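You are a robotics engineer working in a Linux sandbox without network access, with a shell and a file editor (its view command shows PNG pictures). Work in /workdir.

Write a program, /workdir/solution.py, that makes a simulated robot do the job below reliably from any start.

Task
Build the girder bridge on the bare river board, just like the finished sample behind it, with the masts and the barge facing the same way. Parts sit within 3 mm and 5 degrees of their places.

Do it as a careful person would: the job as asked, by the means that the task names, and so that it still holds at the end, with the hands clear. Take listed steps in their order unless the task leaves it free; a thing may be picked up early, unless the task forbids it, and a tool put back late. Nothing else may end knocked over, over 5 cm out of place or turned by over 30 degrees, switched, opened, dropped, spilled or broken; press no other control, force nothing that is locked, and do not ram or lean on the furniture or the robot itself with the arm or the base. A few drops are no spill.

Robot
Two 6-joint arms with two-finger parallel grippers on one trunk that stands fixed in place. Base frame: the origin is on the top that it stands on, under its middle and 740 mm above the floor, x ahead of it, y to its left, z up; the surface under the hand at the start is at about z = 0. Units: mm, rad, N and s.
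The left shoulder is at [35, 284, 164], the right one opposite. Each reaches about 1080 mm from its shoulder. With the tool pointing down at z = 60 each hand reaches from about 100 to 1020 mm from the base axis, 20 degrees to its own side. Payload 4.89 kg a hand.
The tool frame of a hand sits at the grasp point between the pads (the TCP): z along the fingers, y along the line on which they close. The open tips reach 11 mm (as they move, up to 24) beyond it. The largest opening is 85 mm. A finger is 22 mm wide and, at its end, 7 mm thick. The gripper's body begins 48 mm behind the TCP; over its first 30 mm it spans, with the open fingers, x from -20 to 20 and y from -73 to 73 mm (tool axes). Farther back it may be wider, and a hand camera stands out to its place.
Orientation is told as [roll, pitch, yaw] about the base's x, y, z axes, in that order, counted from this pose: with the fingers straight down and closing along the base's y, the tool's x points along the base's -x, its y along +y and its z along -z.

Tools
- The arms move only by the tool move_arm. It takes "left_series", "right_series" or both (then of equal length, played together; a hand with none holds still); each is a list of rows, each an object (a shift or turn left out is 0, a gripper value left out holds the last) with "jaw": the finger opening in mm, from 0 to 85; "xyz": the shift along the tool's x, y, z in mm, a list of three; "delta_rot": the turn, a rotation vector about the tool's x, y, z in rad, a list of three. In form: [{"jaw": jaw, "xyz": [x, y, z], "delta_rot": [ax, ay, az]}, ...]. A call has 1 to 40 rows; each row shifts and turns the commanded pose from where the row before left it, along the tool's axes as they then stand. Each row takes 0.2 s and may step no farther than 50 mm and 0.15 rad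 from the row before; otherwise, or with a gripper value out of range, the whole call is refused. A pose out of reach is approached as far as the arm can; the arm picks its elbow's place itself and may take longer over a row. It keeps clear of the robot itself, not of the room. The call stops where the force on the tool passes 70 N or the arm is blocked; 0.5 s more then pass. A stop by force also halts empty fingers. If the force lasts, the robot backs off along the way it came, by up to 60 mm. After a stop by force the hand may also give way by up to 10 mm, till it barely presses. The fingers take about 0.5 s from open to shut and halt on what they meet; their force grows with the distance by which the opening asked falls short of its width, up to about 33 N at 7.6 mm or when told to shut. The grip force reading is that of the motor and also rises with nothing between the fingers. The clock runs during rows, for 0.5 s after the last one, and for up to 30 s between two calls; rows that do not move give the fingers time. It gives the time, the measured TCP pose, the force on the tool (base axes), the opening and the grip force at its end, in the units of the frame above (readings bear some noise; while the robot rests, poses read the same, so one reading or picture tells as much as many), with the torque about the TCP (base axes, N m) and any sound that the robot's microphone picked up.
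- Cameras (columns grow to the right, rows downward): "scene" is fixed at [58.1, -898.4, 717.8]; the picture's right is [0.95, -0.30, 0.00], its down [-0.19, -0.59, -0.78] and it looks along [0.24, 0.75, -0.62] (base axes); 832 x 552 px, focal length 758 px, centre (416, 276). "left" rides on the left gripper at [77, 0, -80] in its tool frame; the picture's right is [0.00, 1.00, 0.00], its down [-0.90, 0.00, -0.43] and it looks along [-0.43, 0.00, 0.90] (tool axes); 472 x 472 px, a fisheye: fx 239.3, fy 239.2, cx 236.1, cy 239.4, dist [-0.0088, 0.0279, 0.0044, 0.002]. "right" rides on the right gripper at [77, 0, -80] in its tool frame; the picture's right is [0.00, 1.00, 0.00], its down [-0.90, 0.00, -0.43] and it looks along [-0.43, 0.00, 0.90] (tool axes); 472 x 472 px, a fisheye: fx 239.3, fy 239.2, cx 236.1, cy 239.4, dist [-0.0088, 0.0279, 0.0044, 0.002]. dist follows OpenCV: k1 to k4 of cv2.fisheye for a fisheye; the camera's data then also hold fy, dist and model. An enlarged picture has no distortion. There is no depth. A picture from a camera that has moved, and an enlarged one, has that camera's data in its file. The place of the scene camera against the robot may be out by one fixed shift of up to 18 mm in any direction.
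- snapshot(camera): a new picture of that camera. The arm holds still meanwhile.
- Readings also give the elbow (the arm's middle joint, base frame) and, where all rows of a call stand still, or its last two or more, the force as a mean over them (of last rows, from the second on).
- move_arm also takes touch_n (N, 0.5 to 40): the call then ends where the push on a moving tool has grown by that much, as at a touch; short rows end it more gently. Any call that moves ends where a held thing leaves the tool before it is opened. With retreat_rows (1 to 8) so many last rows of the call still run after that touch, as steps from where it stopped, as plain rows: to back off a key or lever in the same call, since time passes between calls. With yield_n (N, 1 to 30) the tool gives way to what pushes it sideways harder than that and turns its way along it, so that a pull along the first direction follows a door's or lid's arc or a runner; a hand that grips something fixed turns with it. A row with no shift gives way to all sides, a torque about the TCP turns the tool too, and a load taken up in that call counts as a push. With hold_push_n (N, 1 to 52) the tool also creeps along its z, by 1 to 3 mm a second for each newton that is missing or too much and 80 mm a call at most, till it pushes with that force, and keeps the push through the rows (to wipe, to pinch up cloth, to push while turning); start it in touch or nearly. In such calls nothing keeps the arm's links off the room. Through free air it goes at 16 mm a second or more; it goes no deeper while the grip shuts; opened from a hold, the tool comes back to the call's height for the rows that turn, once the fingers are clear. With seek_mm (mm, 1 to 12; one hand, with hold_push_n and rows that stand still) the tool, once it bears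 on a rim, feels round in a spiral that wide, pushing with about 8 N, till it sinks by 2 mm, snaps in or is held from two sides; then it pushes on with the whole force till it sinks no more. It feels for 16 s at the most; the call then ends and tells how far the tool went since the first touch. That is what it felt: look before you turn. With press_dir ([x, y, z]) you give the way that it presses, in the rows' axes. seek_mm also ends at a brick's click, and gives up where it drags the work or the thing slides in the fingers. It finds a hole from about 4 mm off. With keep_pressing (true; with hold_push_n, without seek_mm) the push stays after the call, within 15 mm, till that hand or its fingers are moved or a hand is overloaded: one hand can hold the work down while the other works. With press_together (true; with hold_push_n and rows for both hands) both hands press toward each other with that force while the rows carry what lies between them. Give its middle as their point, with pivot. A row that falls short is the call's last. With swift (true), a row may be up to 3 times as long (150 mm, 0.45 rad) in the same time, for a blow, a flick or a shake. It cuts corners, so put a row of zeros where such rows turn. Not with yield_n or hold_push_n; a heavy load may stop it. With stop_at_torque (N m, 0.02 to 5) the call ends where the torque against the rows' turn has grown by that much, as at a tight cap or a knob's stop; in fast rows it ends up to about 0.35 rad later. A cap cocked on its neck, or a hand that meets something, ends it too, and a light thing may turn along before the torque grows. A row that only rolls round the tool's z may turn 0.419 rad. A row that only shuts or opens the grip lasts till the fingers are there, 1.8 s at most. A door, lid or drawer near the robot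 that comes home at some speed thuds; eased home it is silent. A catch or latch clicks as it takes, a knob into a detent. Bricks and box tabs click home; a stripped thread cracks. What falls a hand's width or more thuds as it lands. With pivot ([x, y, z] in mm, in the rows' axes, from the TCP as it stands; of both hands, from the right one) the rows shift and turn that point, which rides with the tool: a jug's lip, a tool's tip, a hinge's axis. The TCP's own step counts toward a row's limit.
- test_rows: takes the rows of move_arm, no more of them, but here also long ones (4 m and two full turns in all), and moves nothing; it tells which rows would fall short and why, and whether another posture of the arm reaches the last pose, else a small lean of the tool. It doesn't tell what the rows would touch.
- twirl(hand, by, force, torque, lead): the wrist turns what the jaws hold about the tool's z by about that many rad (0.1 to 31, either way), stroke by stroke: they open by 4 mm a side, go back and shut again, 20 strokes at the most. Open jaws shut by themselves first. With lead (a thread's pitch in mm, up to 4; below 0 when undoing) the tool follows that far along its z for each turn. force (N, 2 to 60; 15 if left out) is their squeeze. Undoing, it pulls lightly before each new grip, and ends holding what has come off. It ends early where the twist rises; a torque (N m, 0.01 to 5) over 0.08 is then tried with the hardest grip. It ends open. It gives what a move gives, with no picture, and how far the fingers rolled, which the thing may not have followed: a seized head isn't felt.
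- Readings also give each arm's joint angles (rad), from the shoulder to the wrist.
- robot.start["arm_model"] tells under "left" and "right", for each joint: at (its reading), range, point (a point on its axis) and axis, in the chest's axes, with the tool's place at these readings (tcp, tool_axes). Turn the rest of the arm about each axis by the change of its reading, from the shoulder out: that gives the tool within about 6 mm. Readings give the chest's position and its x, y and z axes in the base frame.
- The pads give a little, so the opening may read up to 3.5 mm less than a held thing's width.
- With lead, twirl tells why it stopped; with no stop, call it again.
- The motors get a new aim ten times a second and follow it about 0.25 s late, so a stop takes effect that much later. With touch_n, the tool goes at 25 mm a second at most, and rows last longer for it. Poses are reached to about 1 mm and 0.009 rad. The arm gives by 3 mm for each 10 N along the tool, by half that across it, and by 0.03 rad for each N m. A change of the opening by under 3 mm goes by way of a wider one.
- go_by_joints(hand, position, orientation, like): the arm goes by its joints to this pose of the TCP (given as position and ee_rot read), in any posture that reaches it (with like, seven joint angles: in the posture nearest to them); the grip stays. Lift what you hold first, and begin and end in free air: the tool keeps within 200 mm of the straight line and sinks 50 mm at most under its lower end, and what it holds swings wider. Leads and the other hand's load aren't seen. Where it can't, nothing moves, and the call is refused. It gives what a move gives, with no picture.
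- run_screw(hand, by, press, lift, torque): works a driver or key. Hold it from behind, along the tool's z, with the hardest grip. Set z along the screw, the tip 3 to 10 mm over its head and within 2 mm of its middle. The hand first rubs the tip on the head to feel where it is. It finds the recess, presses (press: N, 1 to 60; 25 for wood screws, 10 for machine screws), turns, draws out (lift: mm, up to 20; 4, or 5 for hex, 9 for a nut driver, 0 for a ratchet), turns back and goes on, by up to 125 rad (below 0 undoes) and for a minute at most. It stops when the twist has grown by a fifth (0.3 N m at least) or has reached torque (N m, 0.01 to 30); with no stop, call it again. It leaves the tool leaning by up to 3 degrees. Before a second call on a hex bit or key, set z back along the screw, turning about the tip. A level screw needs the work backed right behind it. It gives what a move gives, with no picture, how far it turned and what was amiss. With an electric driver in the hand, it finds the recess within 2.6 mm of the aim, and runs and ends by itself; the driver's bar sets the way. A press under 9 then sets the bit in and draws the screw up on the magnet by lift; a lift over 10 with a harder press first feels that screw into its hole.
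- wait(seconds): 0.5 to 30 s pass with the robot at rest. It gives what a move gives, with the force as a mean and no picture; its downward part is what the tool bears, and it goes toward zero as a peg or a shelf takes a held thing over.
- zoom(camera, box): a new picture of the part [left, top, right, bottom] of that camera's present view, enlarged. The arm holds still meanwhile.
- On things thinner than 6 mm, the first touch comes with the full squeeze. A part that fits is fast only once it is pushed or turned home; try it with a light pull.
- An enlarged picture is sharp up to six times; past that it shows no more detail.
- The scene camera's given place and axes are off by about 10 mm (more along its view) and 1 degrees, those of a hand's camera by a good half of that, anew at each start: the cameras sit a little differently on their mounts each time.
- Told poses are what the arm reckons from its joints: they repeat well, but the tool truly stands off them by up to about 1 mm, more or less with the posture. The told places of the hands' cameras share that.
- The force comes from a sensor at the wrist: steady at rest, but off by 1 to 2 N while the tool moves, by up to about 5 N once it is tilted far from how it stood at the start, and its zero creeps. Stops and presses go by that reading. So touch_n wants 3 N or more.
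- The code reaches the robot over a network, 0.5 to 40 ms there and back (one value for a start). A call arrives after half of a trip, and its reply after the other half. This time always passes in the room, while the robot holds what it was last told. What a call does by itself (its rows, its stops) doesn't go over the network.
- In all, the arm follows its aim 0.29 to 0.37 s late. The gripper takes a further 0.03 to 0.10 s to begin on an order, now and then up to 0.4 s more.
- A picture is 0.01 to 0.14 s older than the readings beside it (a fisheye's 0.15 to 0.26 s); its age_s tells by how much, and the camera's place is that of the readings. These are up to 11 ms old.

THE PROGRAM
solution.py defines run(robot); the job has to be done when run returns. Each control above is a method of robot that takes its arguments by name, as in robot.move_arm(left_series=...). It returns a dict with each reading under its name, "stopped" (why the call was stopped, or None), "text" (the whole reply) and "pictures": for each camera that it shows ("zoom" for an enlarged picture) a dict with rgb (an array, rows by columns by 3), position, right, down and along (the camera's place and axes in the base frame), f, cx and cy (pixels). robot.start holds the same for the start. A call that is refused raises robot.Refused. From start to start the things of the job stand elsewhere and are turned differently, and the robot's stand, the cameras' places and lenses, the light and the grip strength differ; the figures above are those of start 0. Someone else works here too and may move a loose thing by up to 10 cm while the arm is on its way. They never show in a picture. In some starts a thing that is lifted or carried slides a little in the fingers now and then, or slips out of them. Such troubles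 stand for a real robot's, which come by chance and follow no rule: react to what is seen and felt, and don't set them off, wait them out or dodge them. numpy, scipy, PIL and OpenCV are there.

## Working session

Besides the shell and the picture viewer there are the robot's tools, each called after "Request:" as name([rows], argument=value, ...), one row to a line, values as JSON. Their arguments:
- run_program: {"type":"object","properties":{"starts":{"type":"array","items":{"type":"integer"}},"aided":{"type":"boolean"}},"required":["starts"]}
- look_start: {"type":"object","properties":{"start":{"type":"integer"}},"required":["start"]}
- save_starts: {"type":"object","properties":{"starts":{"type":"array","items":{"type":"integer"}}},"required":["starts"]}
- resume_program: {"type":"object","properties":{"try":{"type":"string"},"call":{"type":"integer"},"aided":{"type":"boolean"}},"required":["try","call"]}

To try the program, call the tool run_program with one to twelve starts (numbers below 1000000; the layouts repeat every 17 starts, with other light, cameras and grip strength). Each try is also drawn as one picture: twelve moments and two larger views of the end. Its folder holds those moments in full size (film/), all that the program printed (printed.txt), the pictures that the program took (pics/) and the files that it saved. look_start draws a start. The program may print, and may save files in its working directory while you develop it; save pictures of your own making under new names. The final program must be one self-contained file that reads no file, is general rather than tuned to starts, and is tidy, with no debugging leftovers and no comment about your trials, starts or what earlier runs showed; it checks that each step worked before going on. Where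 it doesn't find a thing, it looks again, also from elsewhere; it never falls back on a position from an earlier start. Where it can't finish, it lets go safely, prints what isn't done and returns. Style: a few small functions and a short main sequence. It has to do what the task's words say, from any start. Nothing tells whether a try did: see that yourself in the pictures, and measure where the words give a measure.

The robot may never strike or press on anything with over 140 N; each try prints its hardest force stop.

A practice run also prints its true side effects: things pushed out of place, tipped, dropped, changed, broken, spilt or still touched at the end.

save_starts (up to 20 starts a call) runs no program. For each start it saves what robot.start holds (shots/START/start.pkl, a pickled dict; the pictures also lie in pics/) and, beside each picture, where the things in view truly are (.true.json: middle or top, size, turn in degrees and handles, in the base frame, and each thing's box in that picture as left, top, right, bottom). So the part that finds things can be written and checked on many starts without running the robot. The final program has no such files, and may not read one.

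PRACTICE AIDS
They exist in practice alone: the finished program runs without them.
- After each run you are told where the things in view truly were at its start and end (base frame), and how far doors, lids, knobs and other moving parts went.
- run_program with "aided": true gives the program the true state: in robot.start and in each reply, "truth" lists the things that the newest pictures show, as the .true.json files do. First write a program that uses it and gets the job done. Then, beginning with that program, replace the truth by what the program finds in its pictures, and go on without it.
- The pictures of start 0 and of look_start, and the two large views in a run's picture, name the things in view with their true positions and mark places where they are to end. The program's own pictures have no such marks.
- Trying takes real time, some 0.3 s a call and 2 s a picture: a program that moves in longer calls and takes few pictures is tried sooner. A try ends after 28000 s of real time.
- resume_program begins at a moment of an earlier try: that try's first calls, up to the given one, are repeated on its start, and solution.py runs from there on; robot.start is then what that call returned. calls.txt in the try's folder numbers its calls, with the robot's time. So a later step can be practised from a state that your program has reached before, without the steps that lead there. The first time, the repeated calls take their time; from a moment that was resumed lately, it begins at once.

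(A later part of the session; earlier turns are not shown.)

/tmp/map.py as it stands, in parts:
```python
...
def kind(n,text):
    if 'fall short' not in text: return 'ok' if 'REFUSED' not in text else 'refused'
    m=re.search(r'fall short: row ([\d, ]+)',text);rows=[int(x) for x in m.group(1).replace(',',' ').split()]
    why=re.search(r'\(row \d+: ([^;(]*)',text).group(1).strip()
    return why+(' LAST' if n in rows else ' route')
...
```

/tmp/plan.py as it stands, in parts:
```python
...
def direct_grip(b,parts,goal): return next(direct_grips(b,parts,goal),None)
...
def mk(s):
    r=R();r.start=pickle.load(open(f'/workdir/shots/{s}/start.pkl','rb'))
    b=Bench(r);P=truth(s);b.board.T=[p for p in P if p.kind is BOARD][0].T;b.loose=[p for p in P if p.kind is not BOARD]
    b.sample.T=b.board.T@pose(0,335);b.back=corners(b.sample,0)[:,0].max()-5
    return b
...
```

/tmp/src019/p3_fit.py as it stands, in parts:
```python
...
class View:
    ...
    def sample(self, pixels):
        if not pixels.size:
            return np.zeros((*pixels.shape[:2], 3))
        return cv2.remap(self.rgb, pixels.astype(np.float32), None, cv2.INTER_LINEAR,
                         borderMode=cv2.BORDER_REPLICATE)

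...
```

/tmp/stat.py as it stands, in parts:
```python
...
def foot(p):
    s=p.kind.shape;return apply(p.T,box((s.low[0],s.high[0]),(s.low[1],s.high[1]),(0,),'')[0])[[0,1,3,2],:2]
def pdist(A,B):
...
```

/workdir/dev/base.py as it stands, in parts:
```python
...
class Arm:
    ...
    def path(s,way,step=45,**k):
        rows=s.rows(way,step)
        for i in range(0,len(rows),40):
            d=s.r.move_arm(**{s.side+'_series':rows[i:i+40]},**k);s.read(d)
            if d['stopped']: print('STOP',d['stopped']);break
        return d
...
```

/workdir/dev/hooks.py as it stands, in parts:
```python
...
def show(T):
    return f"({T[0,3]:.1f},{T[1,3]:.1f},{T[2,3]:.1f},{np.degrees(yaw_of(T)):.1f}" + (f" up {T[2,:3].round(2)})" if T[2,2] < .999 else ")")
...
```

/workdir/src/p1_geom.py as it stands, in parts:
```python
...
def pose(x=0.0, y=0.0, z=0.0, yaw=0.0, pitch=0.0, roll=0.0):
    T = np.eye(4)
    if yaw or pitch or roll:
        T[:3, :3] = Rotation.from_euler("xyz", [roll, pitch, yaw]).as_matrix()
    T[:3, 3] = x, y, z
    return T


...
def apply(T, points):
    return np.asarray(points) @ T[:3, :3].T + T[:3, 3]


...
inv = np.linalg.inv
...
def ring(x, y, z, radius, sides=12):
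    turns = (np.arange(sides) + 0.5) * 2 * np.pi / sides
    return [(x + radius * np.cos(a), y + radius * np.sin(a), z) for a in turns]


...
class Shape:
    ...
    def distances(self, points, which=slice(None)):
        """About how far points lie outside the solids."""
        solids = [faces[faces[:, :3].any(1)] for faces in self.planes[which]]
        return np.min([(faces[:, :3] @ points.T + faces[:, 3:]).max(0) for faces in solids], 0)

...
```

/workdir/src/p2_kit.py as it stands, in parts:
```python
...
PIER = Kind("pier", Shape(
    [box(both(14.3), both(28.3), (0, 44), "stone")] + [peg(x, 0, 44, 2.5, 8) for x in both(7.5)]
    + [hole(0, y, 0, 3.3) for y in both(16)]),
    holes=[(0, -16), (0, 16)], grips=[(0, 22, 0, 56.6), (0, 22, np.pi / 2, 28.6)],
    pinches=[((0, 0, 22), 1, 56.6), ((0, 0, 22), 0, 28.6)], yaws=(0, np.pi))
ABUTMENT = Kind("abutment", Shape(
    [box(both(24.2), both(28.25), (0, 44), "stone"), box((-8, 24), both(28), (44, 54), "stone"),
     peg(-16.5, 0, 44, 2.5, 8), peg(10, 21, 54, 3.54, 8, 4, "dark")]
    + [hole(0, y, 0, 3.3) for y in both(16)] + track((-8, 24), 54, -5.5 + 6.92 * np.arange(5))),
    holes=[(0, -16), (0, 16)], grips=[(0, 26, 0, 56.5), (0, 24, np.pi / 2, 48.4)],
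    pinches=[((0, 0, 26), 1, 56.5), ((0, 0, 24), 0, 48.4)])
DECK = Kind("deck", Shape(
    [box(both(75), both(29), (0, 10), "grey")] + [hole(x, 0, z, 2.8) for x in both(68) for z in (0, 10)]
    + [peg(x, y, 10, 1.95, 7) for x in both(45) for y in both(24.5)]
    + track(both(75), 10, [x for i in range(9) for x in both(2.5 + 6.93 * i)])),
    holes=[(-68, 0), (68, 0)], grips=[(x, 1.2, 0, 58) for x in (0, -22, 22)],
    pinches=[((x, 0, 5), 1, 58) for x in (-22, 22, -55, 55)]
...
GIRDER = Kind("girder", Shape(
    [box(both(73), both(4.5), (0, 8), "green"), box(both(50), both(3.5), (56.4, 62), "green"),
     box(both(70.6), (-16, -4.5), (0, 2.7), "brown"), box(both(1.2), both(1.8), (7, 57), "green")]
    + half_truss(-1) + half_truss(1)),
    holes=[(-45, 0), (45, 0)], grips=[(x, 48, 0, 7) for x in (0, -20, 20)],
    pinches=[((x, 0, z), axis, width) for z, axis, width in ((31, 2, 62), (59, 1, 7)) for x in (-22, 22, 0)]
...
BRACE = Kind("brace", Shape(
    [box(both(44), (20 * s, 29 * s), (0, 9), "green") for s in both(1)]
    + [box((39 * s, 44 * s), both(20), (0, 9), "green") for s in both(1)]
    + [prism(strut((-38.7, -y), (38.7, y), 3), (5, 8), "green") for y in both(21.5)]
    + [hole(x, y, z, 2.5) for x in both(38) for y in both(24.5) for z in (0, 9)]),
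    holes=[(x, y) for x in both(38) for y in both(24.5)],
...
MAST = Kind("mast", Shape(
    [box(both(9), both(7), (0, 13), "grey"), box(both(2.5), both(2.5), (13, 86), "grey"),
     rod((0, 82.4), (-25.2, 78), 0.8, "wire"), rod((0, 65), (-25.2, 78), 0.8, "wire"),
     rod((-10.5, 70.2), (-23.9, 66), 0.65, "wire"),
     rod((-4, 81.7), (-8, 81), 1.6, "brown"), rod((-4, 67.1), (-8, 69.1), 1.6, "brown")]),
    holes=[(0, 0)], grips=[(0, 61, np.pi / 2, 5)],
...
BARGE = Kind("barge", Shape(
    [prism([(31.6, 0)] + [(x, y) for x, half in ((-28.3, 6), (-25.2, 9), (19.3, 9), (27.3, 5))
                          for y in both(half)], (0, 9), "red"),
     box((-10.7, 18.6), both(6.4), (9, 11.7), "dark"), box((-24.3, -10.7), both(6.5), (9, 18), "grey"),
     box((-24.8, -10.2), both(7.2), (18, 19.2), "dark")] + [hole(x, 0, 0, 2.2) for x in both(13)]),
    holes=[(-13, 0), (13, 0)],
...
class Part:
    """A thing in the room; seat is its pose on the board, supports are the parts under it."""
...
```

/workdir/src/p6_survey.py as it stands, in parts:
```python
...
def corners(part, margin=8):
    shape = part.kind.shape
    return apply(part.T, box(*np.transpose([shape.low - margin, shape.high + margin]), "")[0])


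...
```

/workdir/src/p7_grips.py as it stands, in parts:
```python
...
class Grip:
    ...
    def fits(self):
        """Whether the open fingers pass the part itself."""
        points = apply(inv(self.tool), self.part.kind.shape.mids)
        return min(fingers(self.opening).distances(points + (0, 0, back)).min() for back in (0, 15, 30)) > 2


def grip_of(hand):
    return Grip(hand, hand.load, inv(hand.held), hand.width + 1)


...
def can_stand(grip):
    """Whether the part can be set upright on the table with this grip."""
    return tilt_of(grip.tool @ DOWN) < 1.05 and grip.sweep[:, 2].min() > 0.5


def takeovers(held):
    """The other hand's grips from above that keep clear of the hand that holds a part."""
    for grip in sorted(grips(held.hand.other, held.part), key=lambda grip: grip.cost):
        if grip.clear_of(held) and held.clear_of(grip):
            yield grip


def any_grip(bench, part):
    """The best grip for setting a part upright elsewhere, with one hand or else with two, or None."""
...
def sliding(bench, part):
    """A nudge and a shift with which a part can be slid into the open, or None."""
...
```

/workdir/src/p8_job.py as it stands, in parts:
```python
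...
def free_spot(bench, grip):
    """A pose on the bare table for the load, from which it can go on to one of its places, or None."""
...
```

```bash
cd /workdir; export OMP_NUM_THREADS=1 OPENBLAS_NUM_THREADS=1; cat > /tmp/lay.py <<'E'
import sys; sys.path.insert(0,'/tmp')
from stat_ import *
RNG={DECK:(-160,270,40,350),ABUTMENT:(-200,325,0,455),GIRDER:(-155,95,200,365),BRACE:(-220,325,160,480),PIER:(-170,250,0,340),BARGE:(145,235,0,240),MAST:(95,240,0,290)}
def layout(seed):
    rng=np.random.default_rng(seed);b=mk(0)
    b.board.T=pose(rng.choice([229,279,329,329,329]),rng.choice([-500,-400,-100,-50,0,0,0,0,50,100,200]),0,-np.pi/2)
    b.sample.T=b.board.T@pose(0,335);b.back=corners(b.sample,0)[:,0].max()-5;b.loose=[]
    side={}
    for pl in sorted(b.places,key=lambda pl:-np.prod((pl.kind.shape.high-pl.kind.shape.low)[:2])):
        k=pl.kind;x0,x1,y0,y1=RNG[k];side[k]=-side.get(k,rng.choice([-1,1]))
        for _ in range(5000):
            yaw=rng.normal(np.pi/2,.35)+np.pi*rng.integers(2) if k in (GIRDER,DECK) and rng.random()<.85 else rng.uniform(0,6.3)
            p=Part(k,pose(b.board.T[0,3]+rng.uniform(x0,x1),b.board.T[1,3]+side[k]*rng.uniform(y0,y1),0,yaw));F=foot(p)
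            circ=lambda c,r:np.array(ring(*c,0,r))[:,:2]
            if F[:,0].min()>0 and all(pdist(F,circ(h.base[:2],85))>25 for h in b.hands) and pdist(F,circ((0,0),75))>25 and pdist(F,foot(b.board))>17 and pdist(F,foot(b.sample))>0 and all(pdist(F,foot(q))>15 for q in b.loose):
                b.loose.append(p);break
        else: return layout(seed+10000)
    return b
def play(b):
    out=[];aside=0
    for _ in range(30):
        ready=[pl for pl in b.places if pl.T is None]
        if not ready: break
        pl=ready[0];goal=b.board.T@pl.seat;parts=[p for p in b.loose if p.kind is pl.kind]
        g=direct_grip(b,parts,goal)
        if g: b.loose.remove(g.part);pl.T=goal;b.active=g.hand;continue
        part=parts[0];desc=f'{part.kind.name}{show(part.T)}'
        def distance(other): return part.kind.shape.distances(apply(inv(part.T)@other.T,other.kind.shape.core)).min()
        for other in [o for o in sorted(b.loose,key=distance) if distance(o)<80]:
            tag='' if other is part else '['+other.kind.name+']'
            if g:=any_grip(b,other):
                h=g.hand;b.loose.remove(other);h.T=other.T@g.tool;h.load=other;h.held=inv(g.tool);h.width=g.width-1
                if not can_stand(grip_of(h)):
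                    tk=next(takeovers(grip_of(h)));h.load=None;h=tk.hand;h.T=other.T@tk.tool;h.load=other;h.held=inv(tk.tool);h.width=tk.width-1;tag+='pass'
                T=free_spot(b,grip_of(h));h.load=None;b.active=h
                if T is None: return out+[desc+tag+' NOROOM']
                other.T=T;b.loose.append(other);out.append(desc+tag+' aside');break
            if w:=sliding(b,other): other.T=pose(*w[1])@other.T;out.append(desc+tag+(' push' if w[0].fits() else ' drag'));break
        else: return out+[desc+' STUCK']
        if len(out)>5: return out+['LOOP']
    return out
if __name__=='__main__':
  for seed in map(int,sys.argv[1:]):
    t=time.time();b=layout(seed);print(seed,b.board.T[:2,3],*play(b),f'{time.time()-t:.0f}s',flush=True)
E
cp /tmp/stat.py /tmp/stat_.py; rm /tmp/stat.py; timeout 570 python /tmp/lay.py $(seq 1 100) > /tmp/l1.txt 2>&1 & timeout 570 python /tmp/lay.py $(seq 101 200) > /tmp/l2.txt 2>&1; wait; wc -l /tmp/l[12].txt; cat /tmp/l1.txt /tmp/l2.txt | grep -v "\] [0-9]*s$"
```

```text
 100 /tmp/l1.txt
 100 /tmp/l2.txt
 200 total
5 [329.  50.] abutment(184.8,-343.3,0.0,-160.3) aside 3s
7 [329.   0.] brace(196.3,356.0,0.0,77.7) aside 4s
11 [ 229. -400.] barge(444.5,-292.5,0.0,-158.0) aside 3s
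12 [ 329. -100.] abutment(194.1,-519.2,0.0,3.7) aside 3s
14 [229. 100.] girder(117.6,303.0,0.0,-141.8) aside 7s
17 [329. 100.] girder(204.3,449.9,0.0,97.9) aside 3s
23 [229.   0.] abutment(38.5,286.7,0.0,-93.0) aside 2s
29 [ 329. -500.] deck(181.2,-164.8,0.0,-101.6) aside 5s
34 [ 229. -500.] barge(437.2,-436.6,0.0,-121.4) aside barge(370.0,-460.0,0.0,-120.0) aside barge(370.0,-540.0,0.0,-120.0) aside barge(370.0,-460.0,0.0,-120.0) aside barge(370.0,-540.0,0.0,-120.0) aside barge(370.0,-460.0,0.0,-120.0) aside LOOP 28s
47 [229.  50.] girder(99.7,295.8,0.0,35.0) aside 3s
49 [229. -50.] girder(195.6,-400.4,0.0,-95.9) aside 3s
50 [329.  50.] deck(216.9,395.2,0.0,-100.9) aside 3s
51 [279. 200.] deck(330.5,521.9,0.0,-97.0) aside girder(187.1,493.8,0.0,-90.7) aside 4s
54 [ 279. -100.] girder(168.5,-458.1,0.0,74.8) aside 3s
56 [279.   0.] barge(440.2,55.3,0.0,-148.5) aside 3s
62 [329.   0.] deck(467.1,-327.1,0.0,-98.5) aside 6s
65 [ 229. -500.] barge(398.2,-334.4,0.0,-23.6) aside barge(370.0,-420.0,0.0,-30.0) aside barge(370.0,-500.0,0.0,-30.0) aside barge(370.0,-420.0,0.0,-30.0) aside barge(370.0,-500.0,0.0,-30.0) aside barge(370.0,-420.0,0.0,-30.0) aside LOOP 33s
68 [329.   0.] brace(642.4,243.2,0.0,172.0) aside 3s
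71 [ 329. -100.] girder(181.9,-372.6,0.0,-71.6) aside 3s
77 [229.  50.] brace(194.0,323.0,0.0,58.4) aside 4s
80 [329.  50.] deck(235.5,351.3,0.0,92.2) push 13s
86 [329.   0.] girder(181.1,-352.6,0.0,-71.0) aside 3s
87 [329.   0.] deck(298.5,326.9,0.0,-89.3)[girder] aside deck(298.5,326.9,0.0,-89.3) drag 29s
99 [329.   0.] girder(176.8,345.2,0.0,67.7) aside 3s
100 [329. 100.] girder(177.7,437.7,0.0,97.7) aside 4s
101 [279. 200.] deck(215.5,489.7,0.0,-75.8) aside 4s
106 [329. 200.] girder(194.6,461.4,0.0,95.0) aside 3s
107 [229.   0.] girder(171.0,-345.7,0.0,-68.4) aside 3s
112 [ 229. -400.] barge(381.4,-202.6,0.0,-147.4) aside 4s
114 [229.  50.] deck(298.3,371.3,0.0,-90.2) aside 5s
117 [229. 100.] deck(308.8,407.2,0.0,97.1) aside girder(184.6,386.8,0.0,81.9) aside 6s
121 [279.   0.] deck(131.9,-281.6,0.0,137.5) aside 3s
125 [329. 100.] barge(558.1,58.2,0.0,-133.4) aside 5s
126 [ 279. -500.] barge(437.6,-596.7,0.0,-68.5) aside 4s
134 [329. 200.] girder(192.6,409.2,0.0,80.4) aside 2s
135 [329.   0.] deck(216.5,-318.9,0.0,96.3) aside 5s
136 [ 329. -400.] barge(559.5,-392.0,0.0,34.2) aside 2s
142 [ 229. -500.] barge(459.1,-545.0,0.0,46.0) aside barge(370.0,-540.0,0.0,60.0) aside barge(370.0,-620.0,0.0,60.0) aside barge(370.0,-540.0,0.0,60.0) aside barge(370.0,-620.0,0.0,60.0) aside barge(370.0,-540.0,0.0,60.0) aside LOOP 31s
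145 [329.   0.] deck(560.5,-127.3,0.0,-86.8) drag 18s
146 [329.  50.] deck(200.5,380.9,0.0,-113.7) aside 3s
147 [229. 200.] mast(336.4,270.6,0.0,-98.9) aside 2s
149 [ 279. -500.] abutment(112.4,-622.5,0.0,147.0) aside barge(433.5,-482.2,0.0,-34.1) aside 4s
150 [ 329. -500.] deck(331.3,-213.6,0.0,101.0) aside mast(446.5,-388.5,0.0,-112.5) aside 7s
151 [329.   0.] deck(296.8,-331.8,0.0,-76.2)[girder] aside 15s
157 [ 229. -100.] girder(199.9,-414.2,0.0,-84.8) aside 3s
160 [229.   0.] girder(178.2,-364.7,0.0,132.0) aside 3s
164 [ 329. -500.] barge(508.2,-586.8,0.0,135.5) aside 2s
171 [ 329. -400.] deck(256.9,-82.0,0.0,72.0) push 17s
178 [329.  50.] deck(318.5,-276.4,0.0,111.1) drag 16s
184 [ 279. -500.] abutment(142.2,-557.8,0.0,174.9) aside barge(513.6,-416.8,0.0,-98.2) aside 3s
195 [ 279. -500.] barge(425.9,-450.4,0.0,17.4) aside 3s
196 [279. 100.] girder(191.1,445.1,0.0,101.5) aside 3s
200 [229.   0.] girder(144.2,323.8,0.0,-143.4) aside 3s
```

```bash
cd /workdir; ls; ls src dev; wc -l src/*; cat dev/build.sh; cat dev/hooks.py
```

```text
dev
pics
runs
shots
solution.py
src
start0
dev:
base.py
build.sh
dims.py
drops.py
env.py
hooks.py
lay.py
map.py
mont.py
pmodels.py
rec1.py
rec2.py
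rec3.py
rect.py
resume.sh
sample.py
showex.py
sift_ba.py

src:
p1_geom.py
p2_kit.py
p3_fit.py
p3b_find.py
p3c_fallen.py
p4_hand.py
p5_bench.py
p6_survey.py
p7_grips.py
p8_job.py
p9_main.py
  193 src/p1_geom.py
  131 src/p2_kit.py
  216 src/p3_fit.py
   93 src/p3b_find.py
   95 src/p3c_fallen.py
  214 src/p4_hand.py
  185 src/p5_bench.py
  183 src/p6_survey.py
  209 src/p7_grips.py
  305 src/p8_job.py
   81 src/p9_main.py
 1905 total
#!/bin/bash
# build.sh [extra files] : development build
cd /workdir
cat src/p*.py dev/hooks.py "$@" > solution.py
python -c "import ast;ast.parse(open('solution.py').read())" && wc -l solution.py


# ---- dev hooks
import pickle as _pk, time as _tm, sys as _sys, base64 as _b64
np.set_printoptions(suppress=True, precision=2, linewidth=200)
_LOG, _EV, _CALLS, _CK, _T0 = [], [], [0], {}, _tm.time()
_KINDS = {k.name: k for k in (PIER, BARGE, ABUTMENT, DECK, BRACE, MAST, GIRDER, BOARD, SAMPLE)}
def note(*a):
    with open('log.txt', 'a') as f:
        print(f'[c{_CALLS[0]} v{len(_LOG)} {_tm.time() - _T0:.0f}s]', *[round(float(x), 2) if isinstance(x, (float, np.floating)) else x for x in a], file=f)
def show(T):
    return f"({T[0,3]:.1f},{T[1,3]:.1f},{T[2,3]:.1f},{np.degrees(yaw_of(T)):.1f}" + (f" up {T[2,:3].round(2)})" if T[2,2] < .999 else ")")
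def dd(T):
    return untwist(T) * [1, 1, 1, 57.3, 57.3, 57.3]
class _Proxy:
    def __init__(self, robot): self._r, self.start, self.Refused = robot, robot.start, robot.Refused
    def __getattr__(self, name):
        def call(**kw):
            _CALLS[0] += 1
            reply = getattr(self._r, name)(**kw)
            text = reply.get('text', '')
            if name == 'test_rows' and 'fall short' in text: note('  >> test', text[:400].replace('\n', ' '))
            elif name != 'test_rows' and name != 'zoom':
                if 'seek_mm' in kw: note('  >> seek', text[:500].replace('\n', ' '))
                for line in text.split('\n'):
                    if any(w in line.lower() for w in ('sound', 'thud', 'click')) or (reply.get('stopped') and reply['stopped'] in line and 'as much as was asked' not in line):
                        note('  >>', line[:260], reply.get('time_s'))
            return reply
        return call
_B = [None]
def _known():
    b = _B[0]
    return [(p.kind.name, p.T) for p in [b.board, b.sample, *b.trimmings, *b.places, *b.loose] if p.T is not None]
_look = Hand.look
def _logged_look(self, points):
    v = _look(self, points)
    who = [_sys._getframe(i).f_code.co_name for i in (1, 2)]
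    _LOG.append(dict(side=self.side, f=v.f, centre=v.centre, tool=v.tool, width=self.width, mount=self.mount.copy(), known=[(k, T) for k, T in _known()], who=who[1] if who[0] == 'views' else who[0],
                     past=[(self.load.kind.name, v.blocking[-1][1])] if self.load else []))
    _pk.dump(_LOG, open('views.pkl', 'wb'))
    return v
Hand.look = _logged_look
_init = Bench.__init__
_RESUME = None
def _bench_init(self, robot):
    robot = _Proxy(robot)
    if _RESUME:
        S = _pk.loads(_b64.b64decode(_RESUME)); now = robot._r.wait(seconds=0.5); _CALLS[0] = S['call'] + 1
        for side in S['start']['pictures']: S['start']['pictures'][side]['rgb'] = np.zeros((472, 1))
        robot.start = S['start']
    _init(self, robot); _B[0] = self
    if _RESUME:
        for h, m in zip(self.hands, S['mounts']): h.mount = m; h.read(now)
        self.board.T, self.sample.T, self.back, self.active = S['board'], S['sample'], S['back'], self.hands[S['active']]
        for p, (T, seat) in zip(self.places, S['places']): p.T, p.seat = T, seat
        self.loose = [Part(_KINDS[n], T) for n, T in S['loose']]
        self.trimmings = [Part(_KINDS[n], T) for n, T in S.get('trimmings', [])]
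Bench.__init__ = _bench_init
def checkpoint(b):
    st = {k: v for k, v in b.hands[0].robot.start.items() if k not in ('pictures', 'text', 'truth')}
    st['pictures'] = {s: {k: v for k, v in b.hands[0].robot.start['pictures'][s].items() if k != 'rgb'} for s in ('left', 'right')}
    _CK[_CALLS[0]] = _pk.dumps(dict(call=_CALLS[0], start=st, mounts=[h.mount for h in b.hands], board=b.board.T, sample=b.sample.T, back=b.back, active=b.hands.index(b.active),
        places=[(p.T, p.seat) for p in b.places], loose=[(p.kind.name, p.T) for p in b.loose], trimmings=[(p.kind.name, p.T) for p in b.trimmings]))
    _pk.dump(_CK, open('checkpoints.pkl', 'wb'))
    note('checkpoint')
```

```bash
cd /workdir; cat src/p1_geom.py src/p2_kit.py
```

```text
"""Builds the girder bridge on the river board, guided by the hand cameras.

Every part is known as a set of convex solids.  Parts are found by colour, then measured by
fitting the edges of their models to enlarged pictures: on the table, in the hand and in place.
Units are mm, rad and N; poses are 4 x 4 matrices in the robot's base frame.
"""
import contextlib
import functools
import heapq
import itertools
from dataclasses import dataclass, replace

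import cv2
import numpy as np
from scipy import ndimage
from scipy.optimize import least_squares
from scipy.spatial import ConvexHull
from scipy.spatial.transform import Rotation


# ---------------------------------------------------------------- poses

def pose(x=0.0, y=0.0, z=0.0, yaw=0.0, pitch=0.0, roll=0.0):
    T = np.eye(4)
    if yaw or pitch or roll:
        T[:3, :3] = Rotation.from_euler("xyz", [roll, pitch, yaw]).as_matrix()
    T[:3, 3] = x, y, z
    return T


def twist(step):
    """The pose for a shift and a rotation vector."""
    T = pose(*step[:3])
    T[:3, :3] = Rotation.from_rotvec(step[3:]).as_matrix()
    return T


def untwist(T):
    return np.r_[T[:3, 3], Rotation.from_matrix(T[:3, :3]).as_rotvec()]


def apply(T, points):
    return np.asarray(points) @ T[:3, :3].T + T[:3, 3]


def unit(v):
    return v / np.maximum(np.linalg.norm(v, axis=-1, keepdims=True), 1e-9)


def yaw_of(T):
    return np.arctan2(-T[0, 1], T[1, 1])


def gap(A, B):
    """Distance and angle between two poses."""
    step = untwist(inv(A) @ B)
    return np.linalg.norm(step[:3]), np.linalg.norm(step[3:])


def tilt_of(T):
    return np.arccos(np.clip(T[2, 2], -1, 1))


def wrap(angle):
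    return (angle + np.pi) % (2 * np.pi) - np.pi


inv = np.linalg.inv


# ---------------------------------------------------------------- shapes

def both(half):
    return -half, half


def box(xs, ys, zs, paint):
    return np.array(list(itertools.product(xs, ys, zs)), float), paint


def prism(outline, zs, paint):
    return np.array([(x, y, z) for x, y in outline for z in zs], float), paint


def plate(outline, ys, paint):
    """An upright prism, its outline given in x and z."""
    return np.array([(x, y, z) for x, z in outline for y in ys], float), paint


def strut(a, b, width):
    """The outline of a strip from a to b."""
    side = unit(np.array([a[1] - b[1], b[0] - a[0]], float)) * width / 2
    return [np.add(end, sign * side) for end in (a, b) for sign in (-1, 1)]


def ring(x, y, z, radius, sides=12):
    turns = (np.arange(sides) + 0.5) * 2 * np.pi / sides
    return [(x + radius * np.cos(a), y + radius * np.sin(a), z) for a in turns]


def post(radius, height):
    return np.array(ring(0, 0, 0, radius) + ring(0, 0, height, radius)), "robot"


def peg(x, y, z, radius, height, sides=12, paint="metal"):
    tapered = [(0, radius), (height - 1.4, radius), (height, 0.65 * radius)]
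    return np.array([p for up, r in tapered for p in ring(x, y, z + up, r, sides)]), paint


def hole(x, y, z, radius):
    return np.array(ring(x, y, z - 0.03, radius) + ring(x, y, z + 0.03, radius)), "dark"


def rod(a, b, radius, paint):
    """A round bar in the plane x = 0, its ends given in y and z."""
    side = unit(np.array([0, a[1] - b[1], b[0] - a[0]], float))
    return np.array([np.r_[0, end] + [u, 0, 0] + v * side
                     for end in (a, b) for u, v, _ in ring(0, 0, 0, radius)]), paint


class Shape:
    """Convex solids, with their edges cut into short pieces."""

    def __init__(self, solids, piece=6.0):
        self.solids = solids
        self.paints = np.array([paint for _, paint in solids])
        corners = np.vstack([points for points, _ in solids])
        self.low, self.high = corners.min(0), corners.max(0)
        self.middle = (self.low + self.high) / 2
        self.centres = np.array([(p.min(0) + p.max(0)) / 2 for p, _ in solids])
        self.radii = np.array([np.linalg.norm(np.ptp(p, axis=0)) / 2 for p, _ in solids])
        self.planes = np.tile([0, 0, 0, -1.0], (len(solids), 26, 1))
        pieces = []
        for k, (points, _) in enumerate(solids):
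            hull = ConvexHull(points)
            faces = np.unique(hull.equations.round(5), axis=0)
            self.planes[k, :len(faces)] = faces
            for i, j in zip(*np.nonzero(hull.neighbors > np.arange(hull.nsimplex)[:, None])):
                n, m = hull.equations[[i, hull.neighbors[i, j]], :3]
                if n @ m < 0.9999:
                    a, b = points[np.delete(hull.simplices[i], j)]
                    count = int(np.ceil(np.linalg.norm(b - a) / piece))
                    pieces += [(a + (b - a) * (c + 0.5) / count, (b - a) / count, n, m)
                               for c in range(count)]
        self.mids, self.spans, self.left, self.right = np.array(pieces).transpose(1, 0, 2)

    def filling(self):
        """Points spread through the solids that have the first one's paint."""
        main = self.paints == self.paints[0]
        corners = np.vstack([points for points, _ in itertools.compress(self.solids, main)])
        points = np.random.default_rng(0).uniform(corners.min(0), corners.max(0), (3000, 3))
        return points[self.distances(points, main) < 0][:120]

    def heart(self):
        return self.filling.mean(0)

    def core(self):
        """Points in and on the parts of the shape that bear weight."""
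        firm = ~np.isin(self.paints, ("wire", "brown"))
        return np.vstack([self.filling, *(points for points, _ in itertools.compress(self.solids, firm))])

    def distances(self, points, which=slice(None)):
        """About how far points lie outside the solids."""
        solids = [faces[faces[:, :3].any(1)] for faces in self.planes[which]]
        return np.min([(faces[:, :3] @ points.T + faces[:, 3:]).max(0) for faces in solids], 0)

    def cast(self, T, eye, rays):
        """Where unit rays from the eye first meet the shape at T: range, normal and paint."""
        eye, rays = apply(inv(T), eye), rays @ T[:3, :3]
        towards = self.centres - eye
        along = rays @ towards.T
        ray, solid = np.nonzero((towards ** 2).sum(1) - along ** 2 < self.radii ** 2)
        slope = np.einsum("ijk,ik->ij", self.planes[solid, :, :3], rays[ray])
        height = (self.planes[:, :, :3] @ eye + self.planes[:, :, 3])[solid]
        cross = -height / np.where(abs(slope) < 1e-9, 1e-9, slope)
        entries = np.where(slope < -1e-9, cross, 0)
        near, face = entries.max(1), entries.argmax(1)
        hits = np.flatnonzero((near > 0) & (near < np.where(slope >= -1e-9, cross, 1e9).min(1)))
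        hits = hits[np.argsort(-near[hits])]
        reach, normal = np.full(len(rays), 1e6), np.zeros((len(rays), 3))
        paint = np.full(len(rays), "", "U8")
        reach[ray[hits]] = near[hits]
        normal[ray[hits]] = self.planes[solid[hits], face[hits], :3] @ T[:3, :3].T
        paint[ray[hits]] = self.paints[solid[hits]]
        return reach, normal, paint


def gaps(points, bodies):
    """About how far points lie from the table and from several (shape, pose) pairs."""
    return np.min([points[:, 2], *(shape.distances(apply(inv(T), points)) for shape, T in bodies)], 0)

# ---------------------------------------------------------------- the kit

@dataclass(eq=False)
class Kind:
    """A sort of part, with its origin in its underside.

    holes: x and y of the holes that take pegs.
    grips: from above; x and z of the fingertips, the yaw of the hand and the width held.
    pinches: from any side; a point between two faces, the axis across them and the width held.
    yaws: the turns that leave the part as it is.
    """
    name: str
    shape: Shape
    holes: list = ()
    grips: list = ()
    pinches: list = ()
    yaws: tuple = (0.0,)


def track(xs, z, ties):
    return ([box((x - 1.4, x + 1.4), both(13.6), (z, z + 0.7), "brown") for x in ties]
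            + [box(xs, (y - 0.67, y + 0.67), (z + 0.7, z + 2.6), "metal") for y in both(8.78)])


def half_truss(s):
    """The bars, gussets, peg and hole on one side of a girder's middle."""
    bars = [((23, 7), (23, 57), 2.4, 1.8), ((0, 5), (22.8, 58), 2.8, 1.8),
            ((22.6, 5), (47, 58), 2.8, 1.8), ((71.3, 4), (46, 58), 5.3, 3.4)]
    gussets = [((8, 8), (5, 14)), ((7, 56.4), (5, 51))]
    return ([plate(np.multiply(strut(a, b, width), (s, 1)), both(half), "green")
             for a, b, width, half in bars]
            + [plate([(23 * s + x, z) for half, z in rows for x in both(half)], both(2.3), "green")
               for rows in gussets]
            + [peg(38 * s, 0, 62, 1.9, 7), hole(45 * s, 0, 8, 2.3)])


BOARD = Kind("river board", Shape(
    [box((132 * s, 187 * s), both(57), (9, 10), "grass") for s in both(1)]
    + [box(both(189.9), both(59.7), (0, 12), "river")]
    + [peg(x, y, 12, 2.9, 8) for x in (-160, 0, 160) for y in (-10, 22)]
    + [peg(x, -48, 12, 1.8, 6) for x in (-75, -49)]))
PIER = Kind("pier", Shape(
    [box(both(14.3), both(28.3), (0, 44), "stone")] + [peg(x, 0, 44, 2.5, 8) for x in both(7.5)]
    + [hole(0, y, 0, 3.3) for y in both(16)]),
    holes=[(0, -16), (0, 16)], grips=[(0, 22, 0, 56.6), (0, 22, np.pi / 2, 28.6)],
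    pinches=[((0, 0, 22), 1, 56.6), ((0, 0, 22), 0, 28.6)], yaws=(0, np.pi))
ABUTMENT = Kind("abutment", Shape(
    [box(both(24.2), both(28.25), (0, 44), "stone"), box((-8, 24), both(28), (44, 54), "stone"),
     peg(-16.5, 0, 44, 2.5, 8), peg(10, 21, 54, 3.54, 8, 4, "dark")]
    + [hole(0, y, 0, 3.3) for y in both(16)] + track((-8, 24), 54, -5.5 + 6.92 * np.arange(5))),
    holes=[(0, -16), (0, 16)], grips=[(0, 26, 0, 56.5), (0, 24, np.pi / 2, 48.4)],
    pinches=[((0, 0, 26), 1, 56.5), ((0, 0, 24), 0, 48.4)])
DECK = Kind("deck", Shape(
    [box(both(75), both(29), (0, 10), "grey")] + [hole(x, 0, z, 2.8) for x in both(68) for z in (0, 10)]
    + [peg(x, y, 10, 1.95, 7) for x in both(45) for y in both(24.5)]
    + track(both(75), 10, [x for i in range(9) for x in both(2.5 + 6.93 * i)])),
    holes=[(-68, 0), (68, 0)], grips=[(x, 1.2, 0, 58) for x in (0, -22, 22)],
    pinches=[((x, 0, 5), 1, 58) for x in (-22, 22, -55, 55)]
    + [((x, y, 5), 2, 10) for x in both(20) for y in both(22)], yaws=(0, np.pi))
GIRDER = Kind("girder", Shape(
    [box(both(73), both(4.5), (0, 8), "green"), box(both(50), both(3.5), (56.4, 62), "green"),
     box(both(70.6), (-16, -4.5), (0, 2.7), "brown"), box(both(1.2), both(1.8), (7, 57), "green")]
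    + half_truss(-1) + half_truss(1)),
    holes=[(-45, 0), (45, 0)], grips=[(x, 48, 0, 7) for x in (0, -20, 20)],
    pinches=[((x, 0, z), axis, width) for z, axis, width in ((31, 2, 62), (59, 1, 7)) for x in (-22, 22, 0)]
    + [((x, 0, 4), 2, 8) for x in both(46)])
BRACE = Kind("brace", Shape(
    [box(both(44), (20 * s, 29 * s), (0, 9), "green") for s in both(1)]
    + [box((39 * s, 44 * s), both(20), (0, 9), "green") for s in both(1)]
    + [prism(strut((-38.7, -y), (38.7, y), 3), (5, 8), "green") for y in both(21.5)]
    + [hole(x, y, z, 2.5) for x in both(38) for y in both(24.5) for z in (0, 9)]),
    holes=[(x, y) for x in both(38) for y in both(24.5)],
    grips=[(x, 1.2, 0, 58) for x in (0, -18, 18)],
    pinches=[((x, 0, 4.5), 1, 58) for x in both(25)]
    + [((x, y, 4.5), 2, 9) for x in both(20) for y in both(24.5)]
    + [((x, 0, 4.5), 0, 5) for x in both(41.5)], yaws=(0, np.pi))
MAST = Kind("mast", Shape(
    [box(both(9), both(7), (0, 13), "grey"), box(both(2.5), both(2.5), (13, 86), "grey"),
     rod((0, 82.4), (-25.2, 78), 0.8, "wire"), rod((0, 65), (-25.2, 78), 0.8, "wire"),
     rod((-10.5, 70.2), (-23.9, 66), 0.65, "wire"),
     rod((-4, 81.7), (-8, 81), 1.6, "brown"), rod((-4, 67.1), (-8, 69.1), 1.6, "brown")]),
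    holes=[(0, 0)], grips=[(0, 61, np.pi / 2, 5)],
    pinches=[((0, 0, z), axis, 5) for z in (32, 50) for axis in (0, 1)]
    + [((0, 0, 6.5), 0, 18), ((0, 0, 6.5), 1, 14), ((0, 0, 78), 0, 5)])
BARGE = Kind("barge", Shape(
    [prism([(31.6, 0)] + [(x, y) for x, half in ((-28.3, 6), (-25.2, 9), (19.3, 9), (27.3, 5))
                          for y in both(half)], (0, 9), "red"),
     box((-10.7, 18.6), both(6.4), (9, 11.7), "dark"), box((-24.3, -10.7), both(6.5), (9, 18), "grey"),
     box((-24.8, -10.2), both(7.2), (18, 19.2), "dark")] + [hole(x, 0, 0, 2.2) for x in both(13)]),
    holes=[(-13, 0), (13, 0)],
    grips=[(0, 1.2, 0, 18), (-14, 1.2, 0, 18), (11, 1.2, 0, 18), (1.65, 1.2, np.pi / 2, 59.9)],
    pinches=[((-19, 0, 9.6), 2, 19.2), ((13, 0, 5.85), 2, 11.7), ((-19, 0, 4.5), 1, 18), ((13, 0, 4.5), 1, 18),
             ((1.65, 0, 4.5), 0, 59.9)])
KINDS = DECK, ABUTMENT, GIRDER, BRACE, PIER, BARGE, MAST


@dataclass(eq=False)
class Part:
    """A thing in the room; seat is its pose on the board, supports are the parts under it."""
    kind: Kind
    T: np.ndarray = None
    seat: np.ndarray = None
    supports: list = ()


def design(board):
    """The places of the bridge's parts, in the order of building."""
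    def place(kind, on, offset, *supports):
        return Part(kind, None, on.seat @ offset, supports or [on])

    barge, pier = place(BARGE, board, pose(-62, -48, 12, np.pi)), place(PIER, board, pose(0, 6, 12))
    abutments = [place(ABUTMENT, board, pose(x, 6, 12, yaw)) for x, yaw in ((160, 0), (-160, np.pi))]
    decks = [place(DECK, end, pose(-84.5, 0, 44), end, pier) for end in abutments]
    spans = [[place(GIRDER, deck, pose(0, y, 10, yaw)) for y, yaw in ((-24.5, 0), (24.5, np.pi))]
             for deck in decks]
    braces = [place(BRACE, deck, pose(z=72), *span) for deck, span in zip(decks, spans)]
    masts = [place(MAST, end, pose(10, 21, 54)) for end in abutments]
    return [pier, *abutments, barge, *decks, *spans[0], *spans[1], *braces, *masts]


def assembly(name, bodies):
    """Several (shape, pose) pairs as one thing."""
    return Kind(name, Shape([(apply(T, points), paint) for shape, T in bodies for points, paint in shape.solids]))


ON_PLINTH = pose(z=30)
SAMPLE = assembly("finished sample", [
    *[(place.kind.shape, ON_PLINTH @ place.seat) for place in design(Part(BOARD, seat=pose()))[::-1]
      if place.kind not in (BARGE, MAST)],
    (BOARD.shape, ON_PLINTH), (Shape([box(both(198), both(69), (0, 30), "red")]), pose())])
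```

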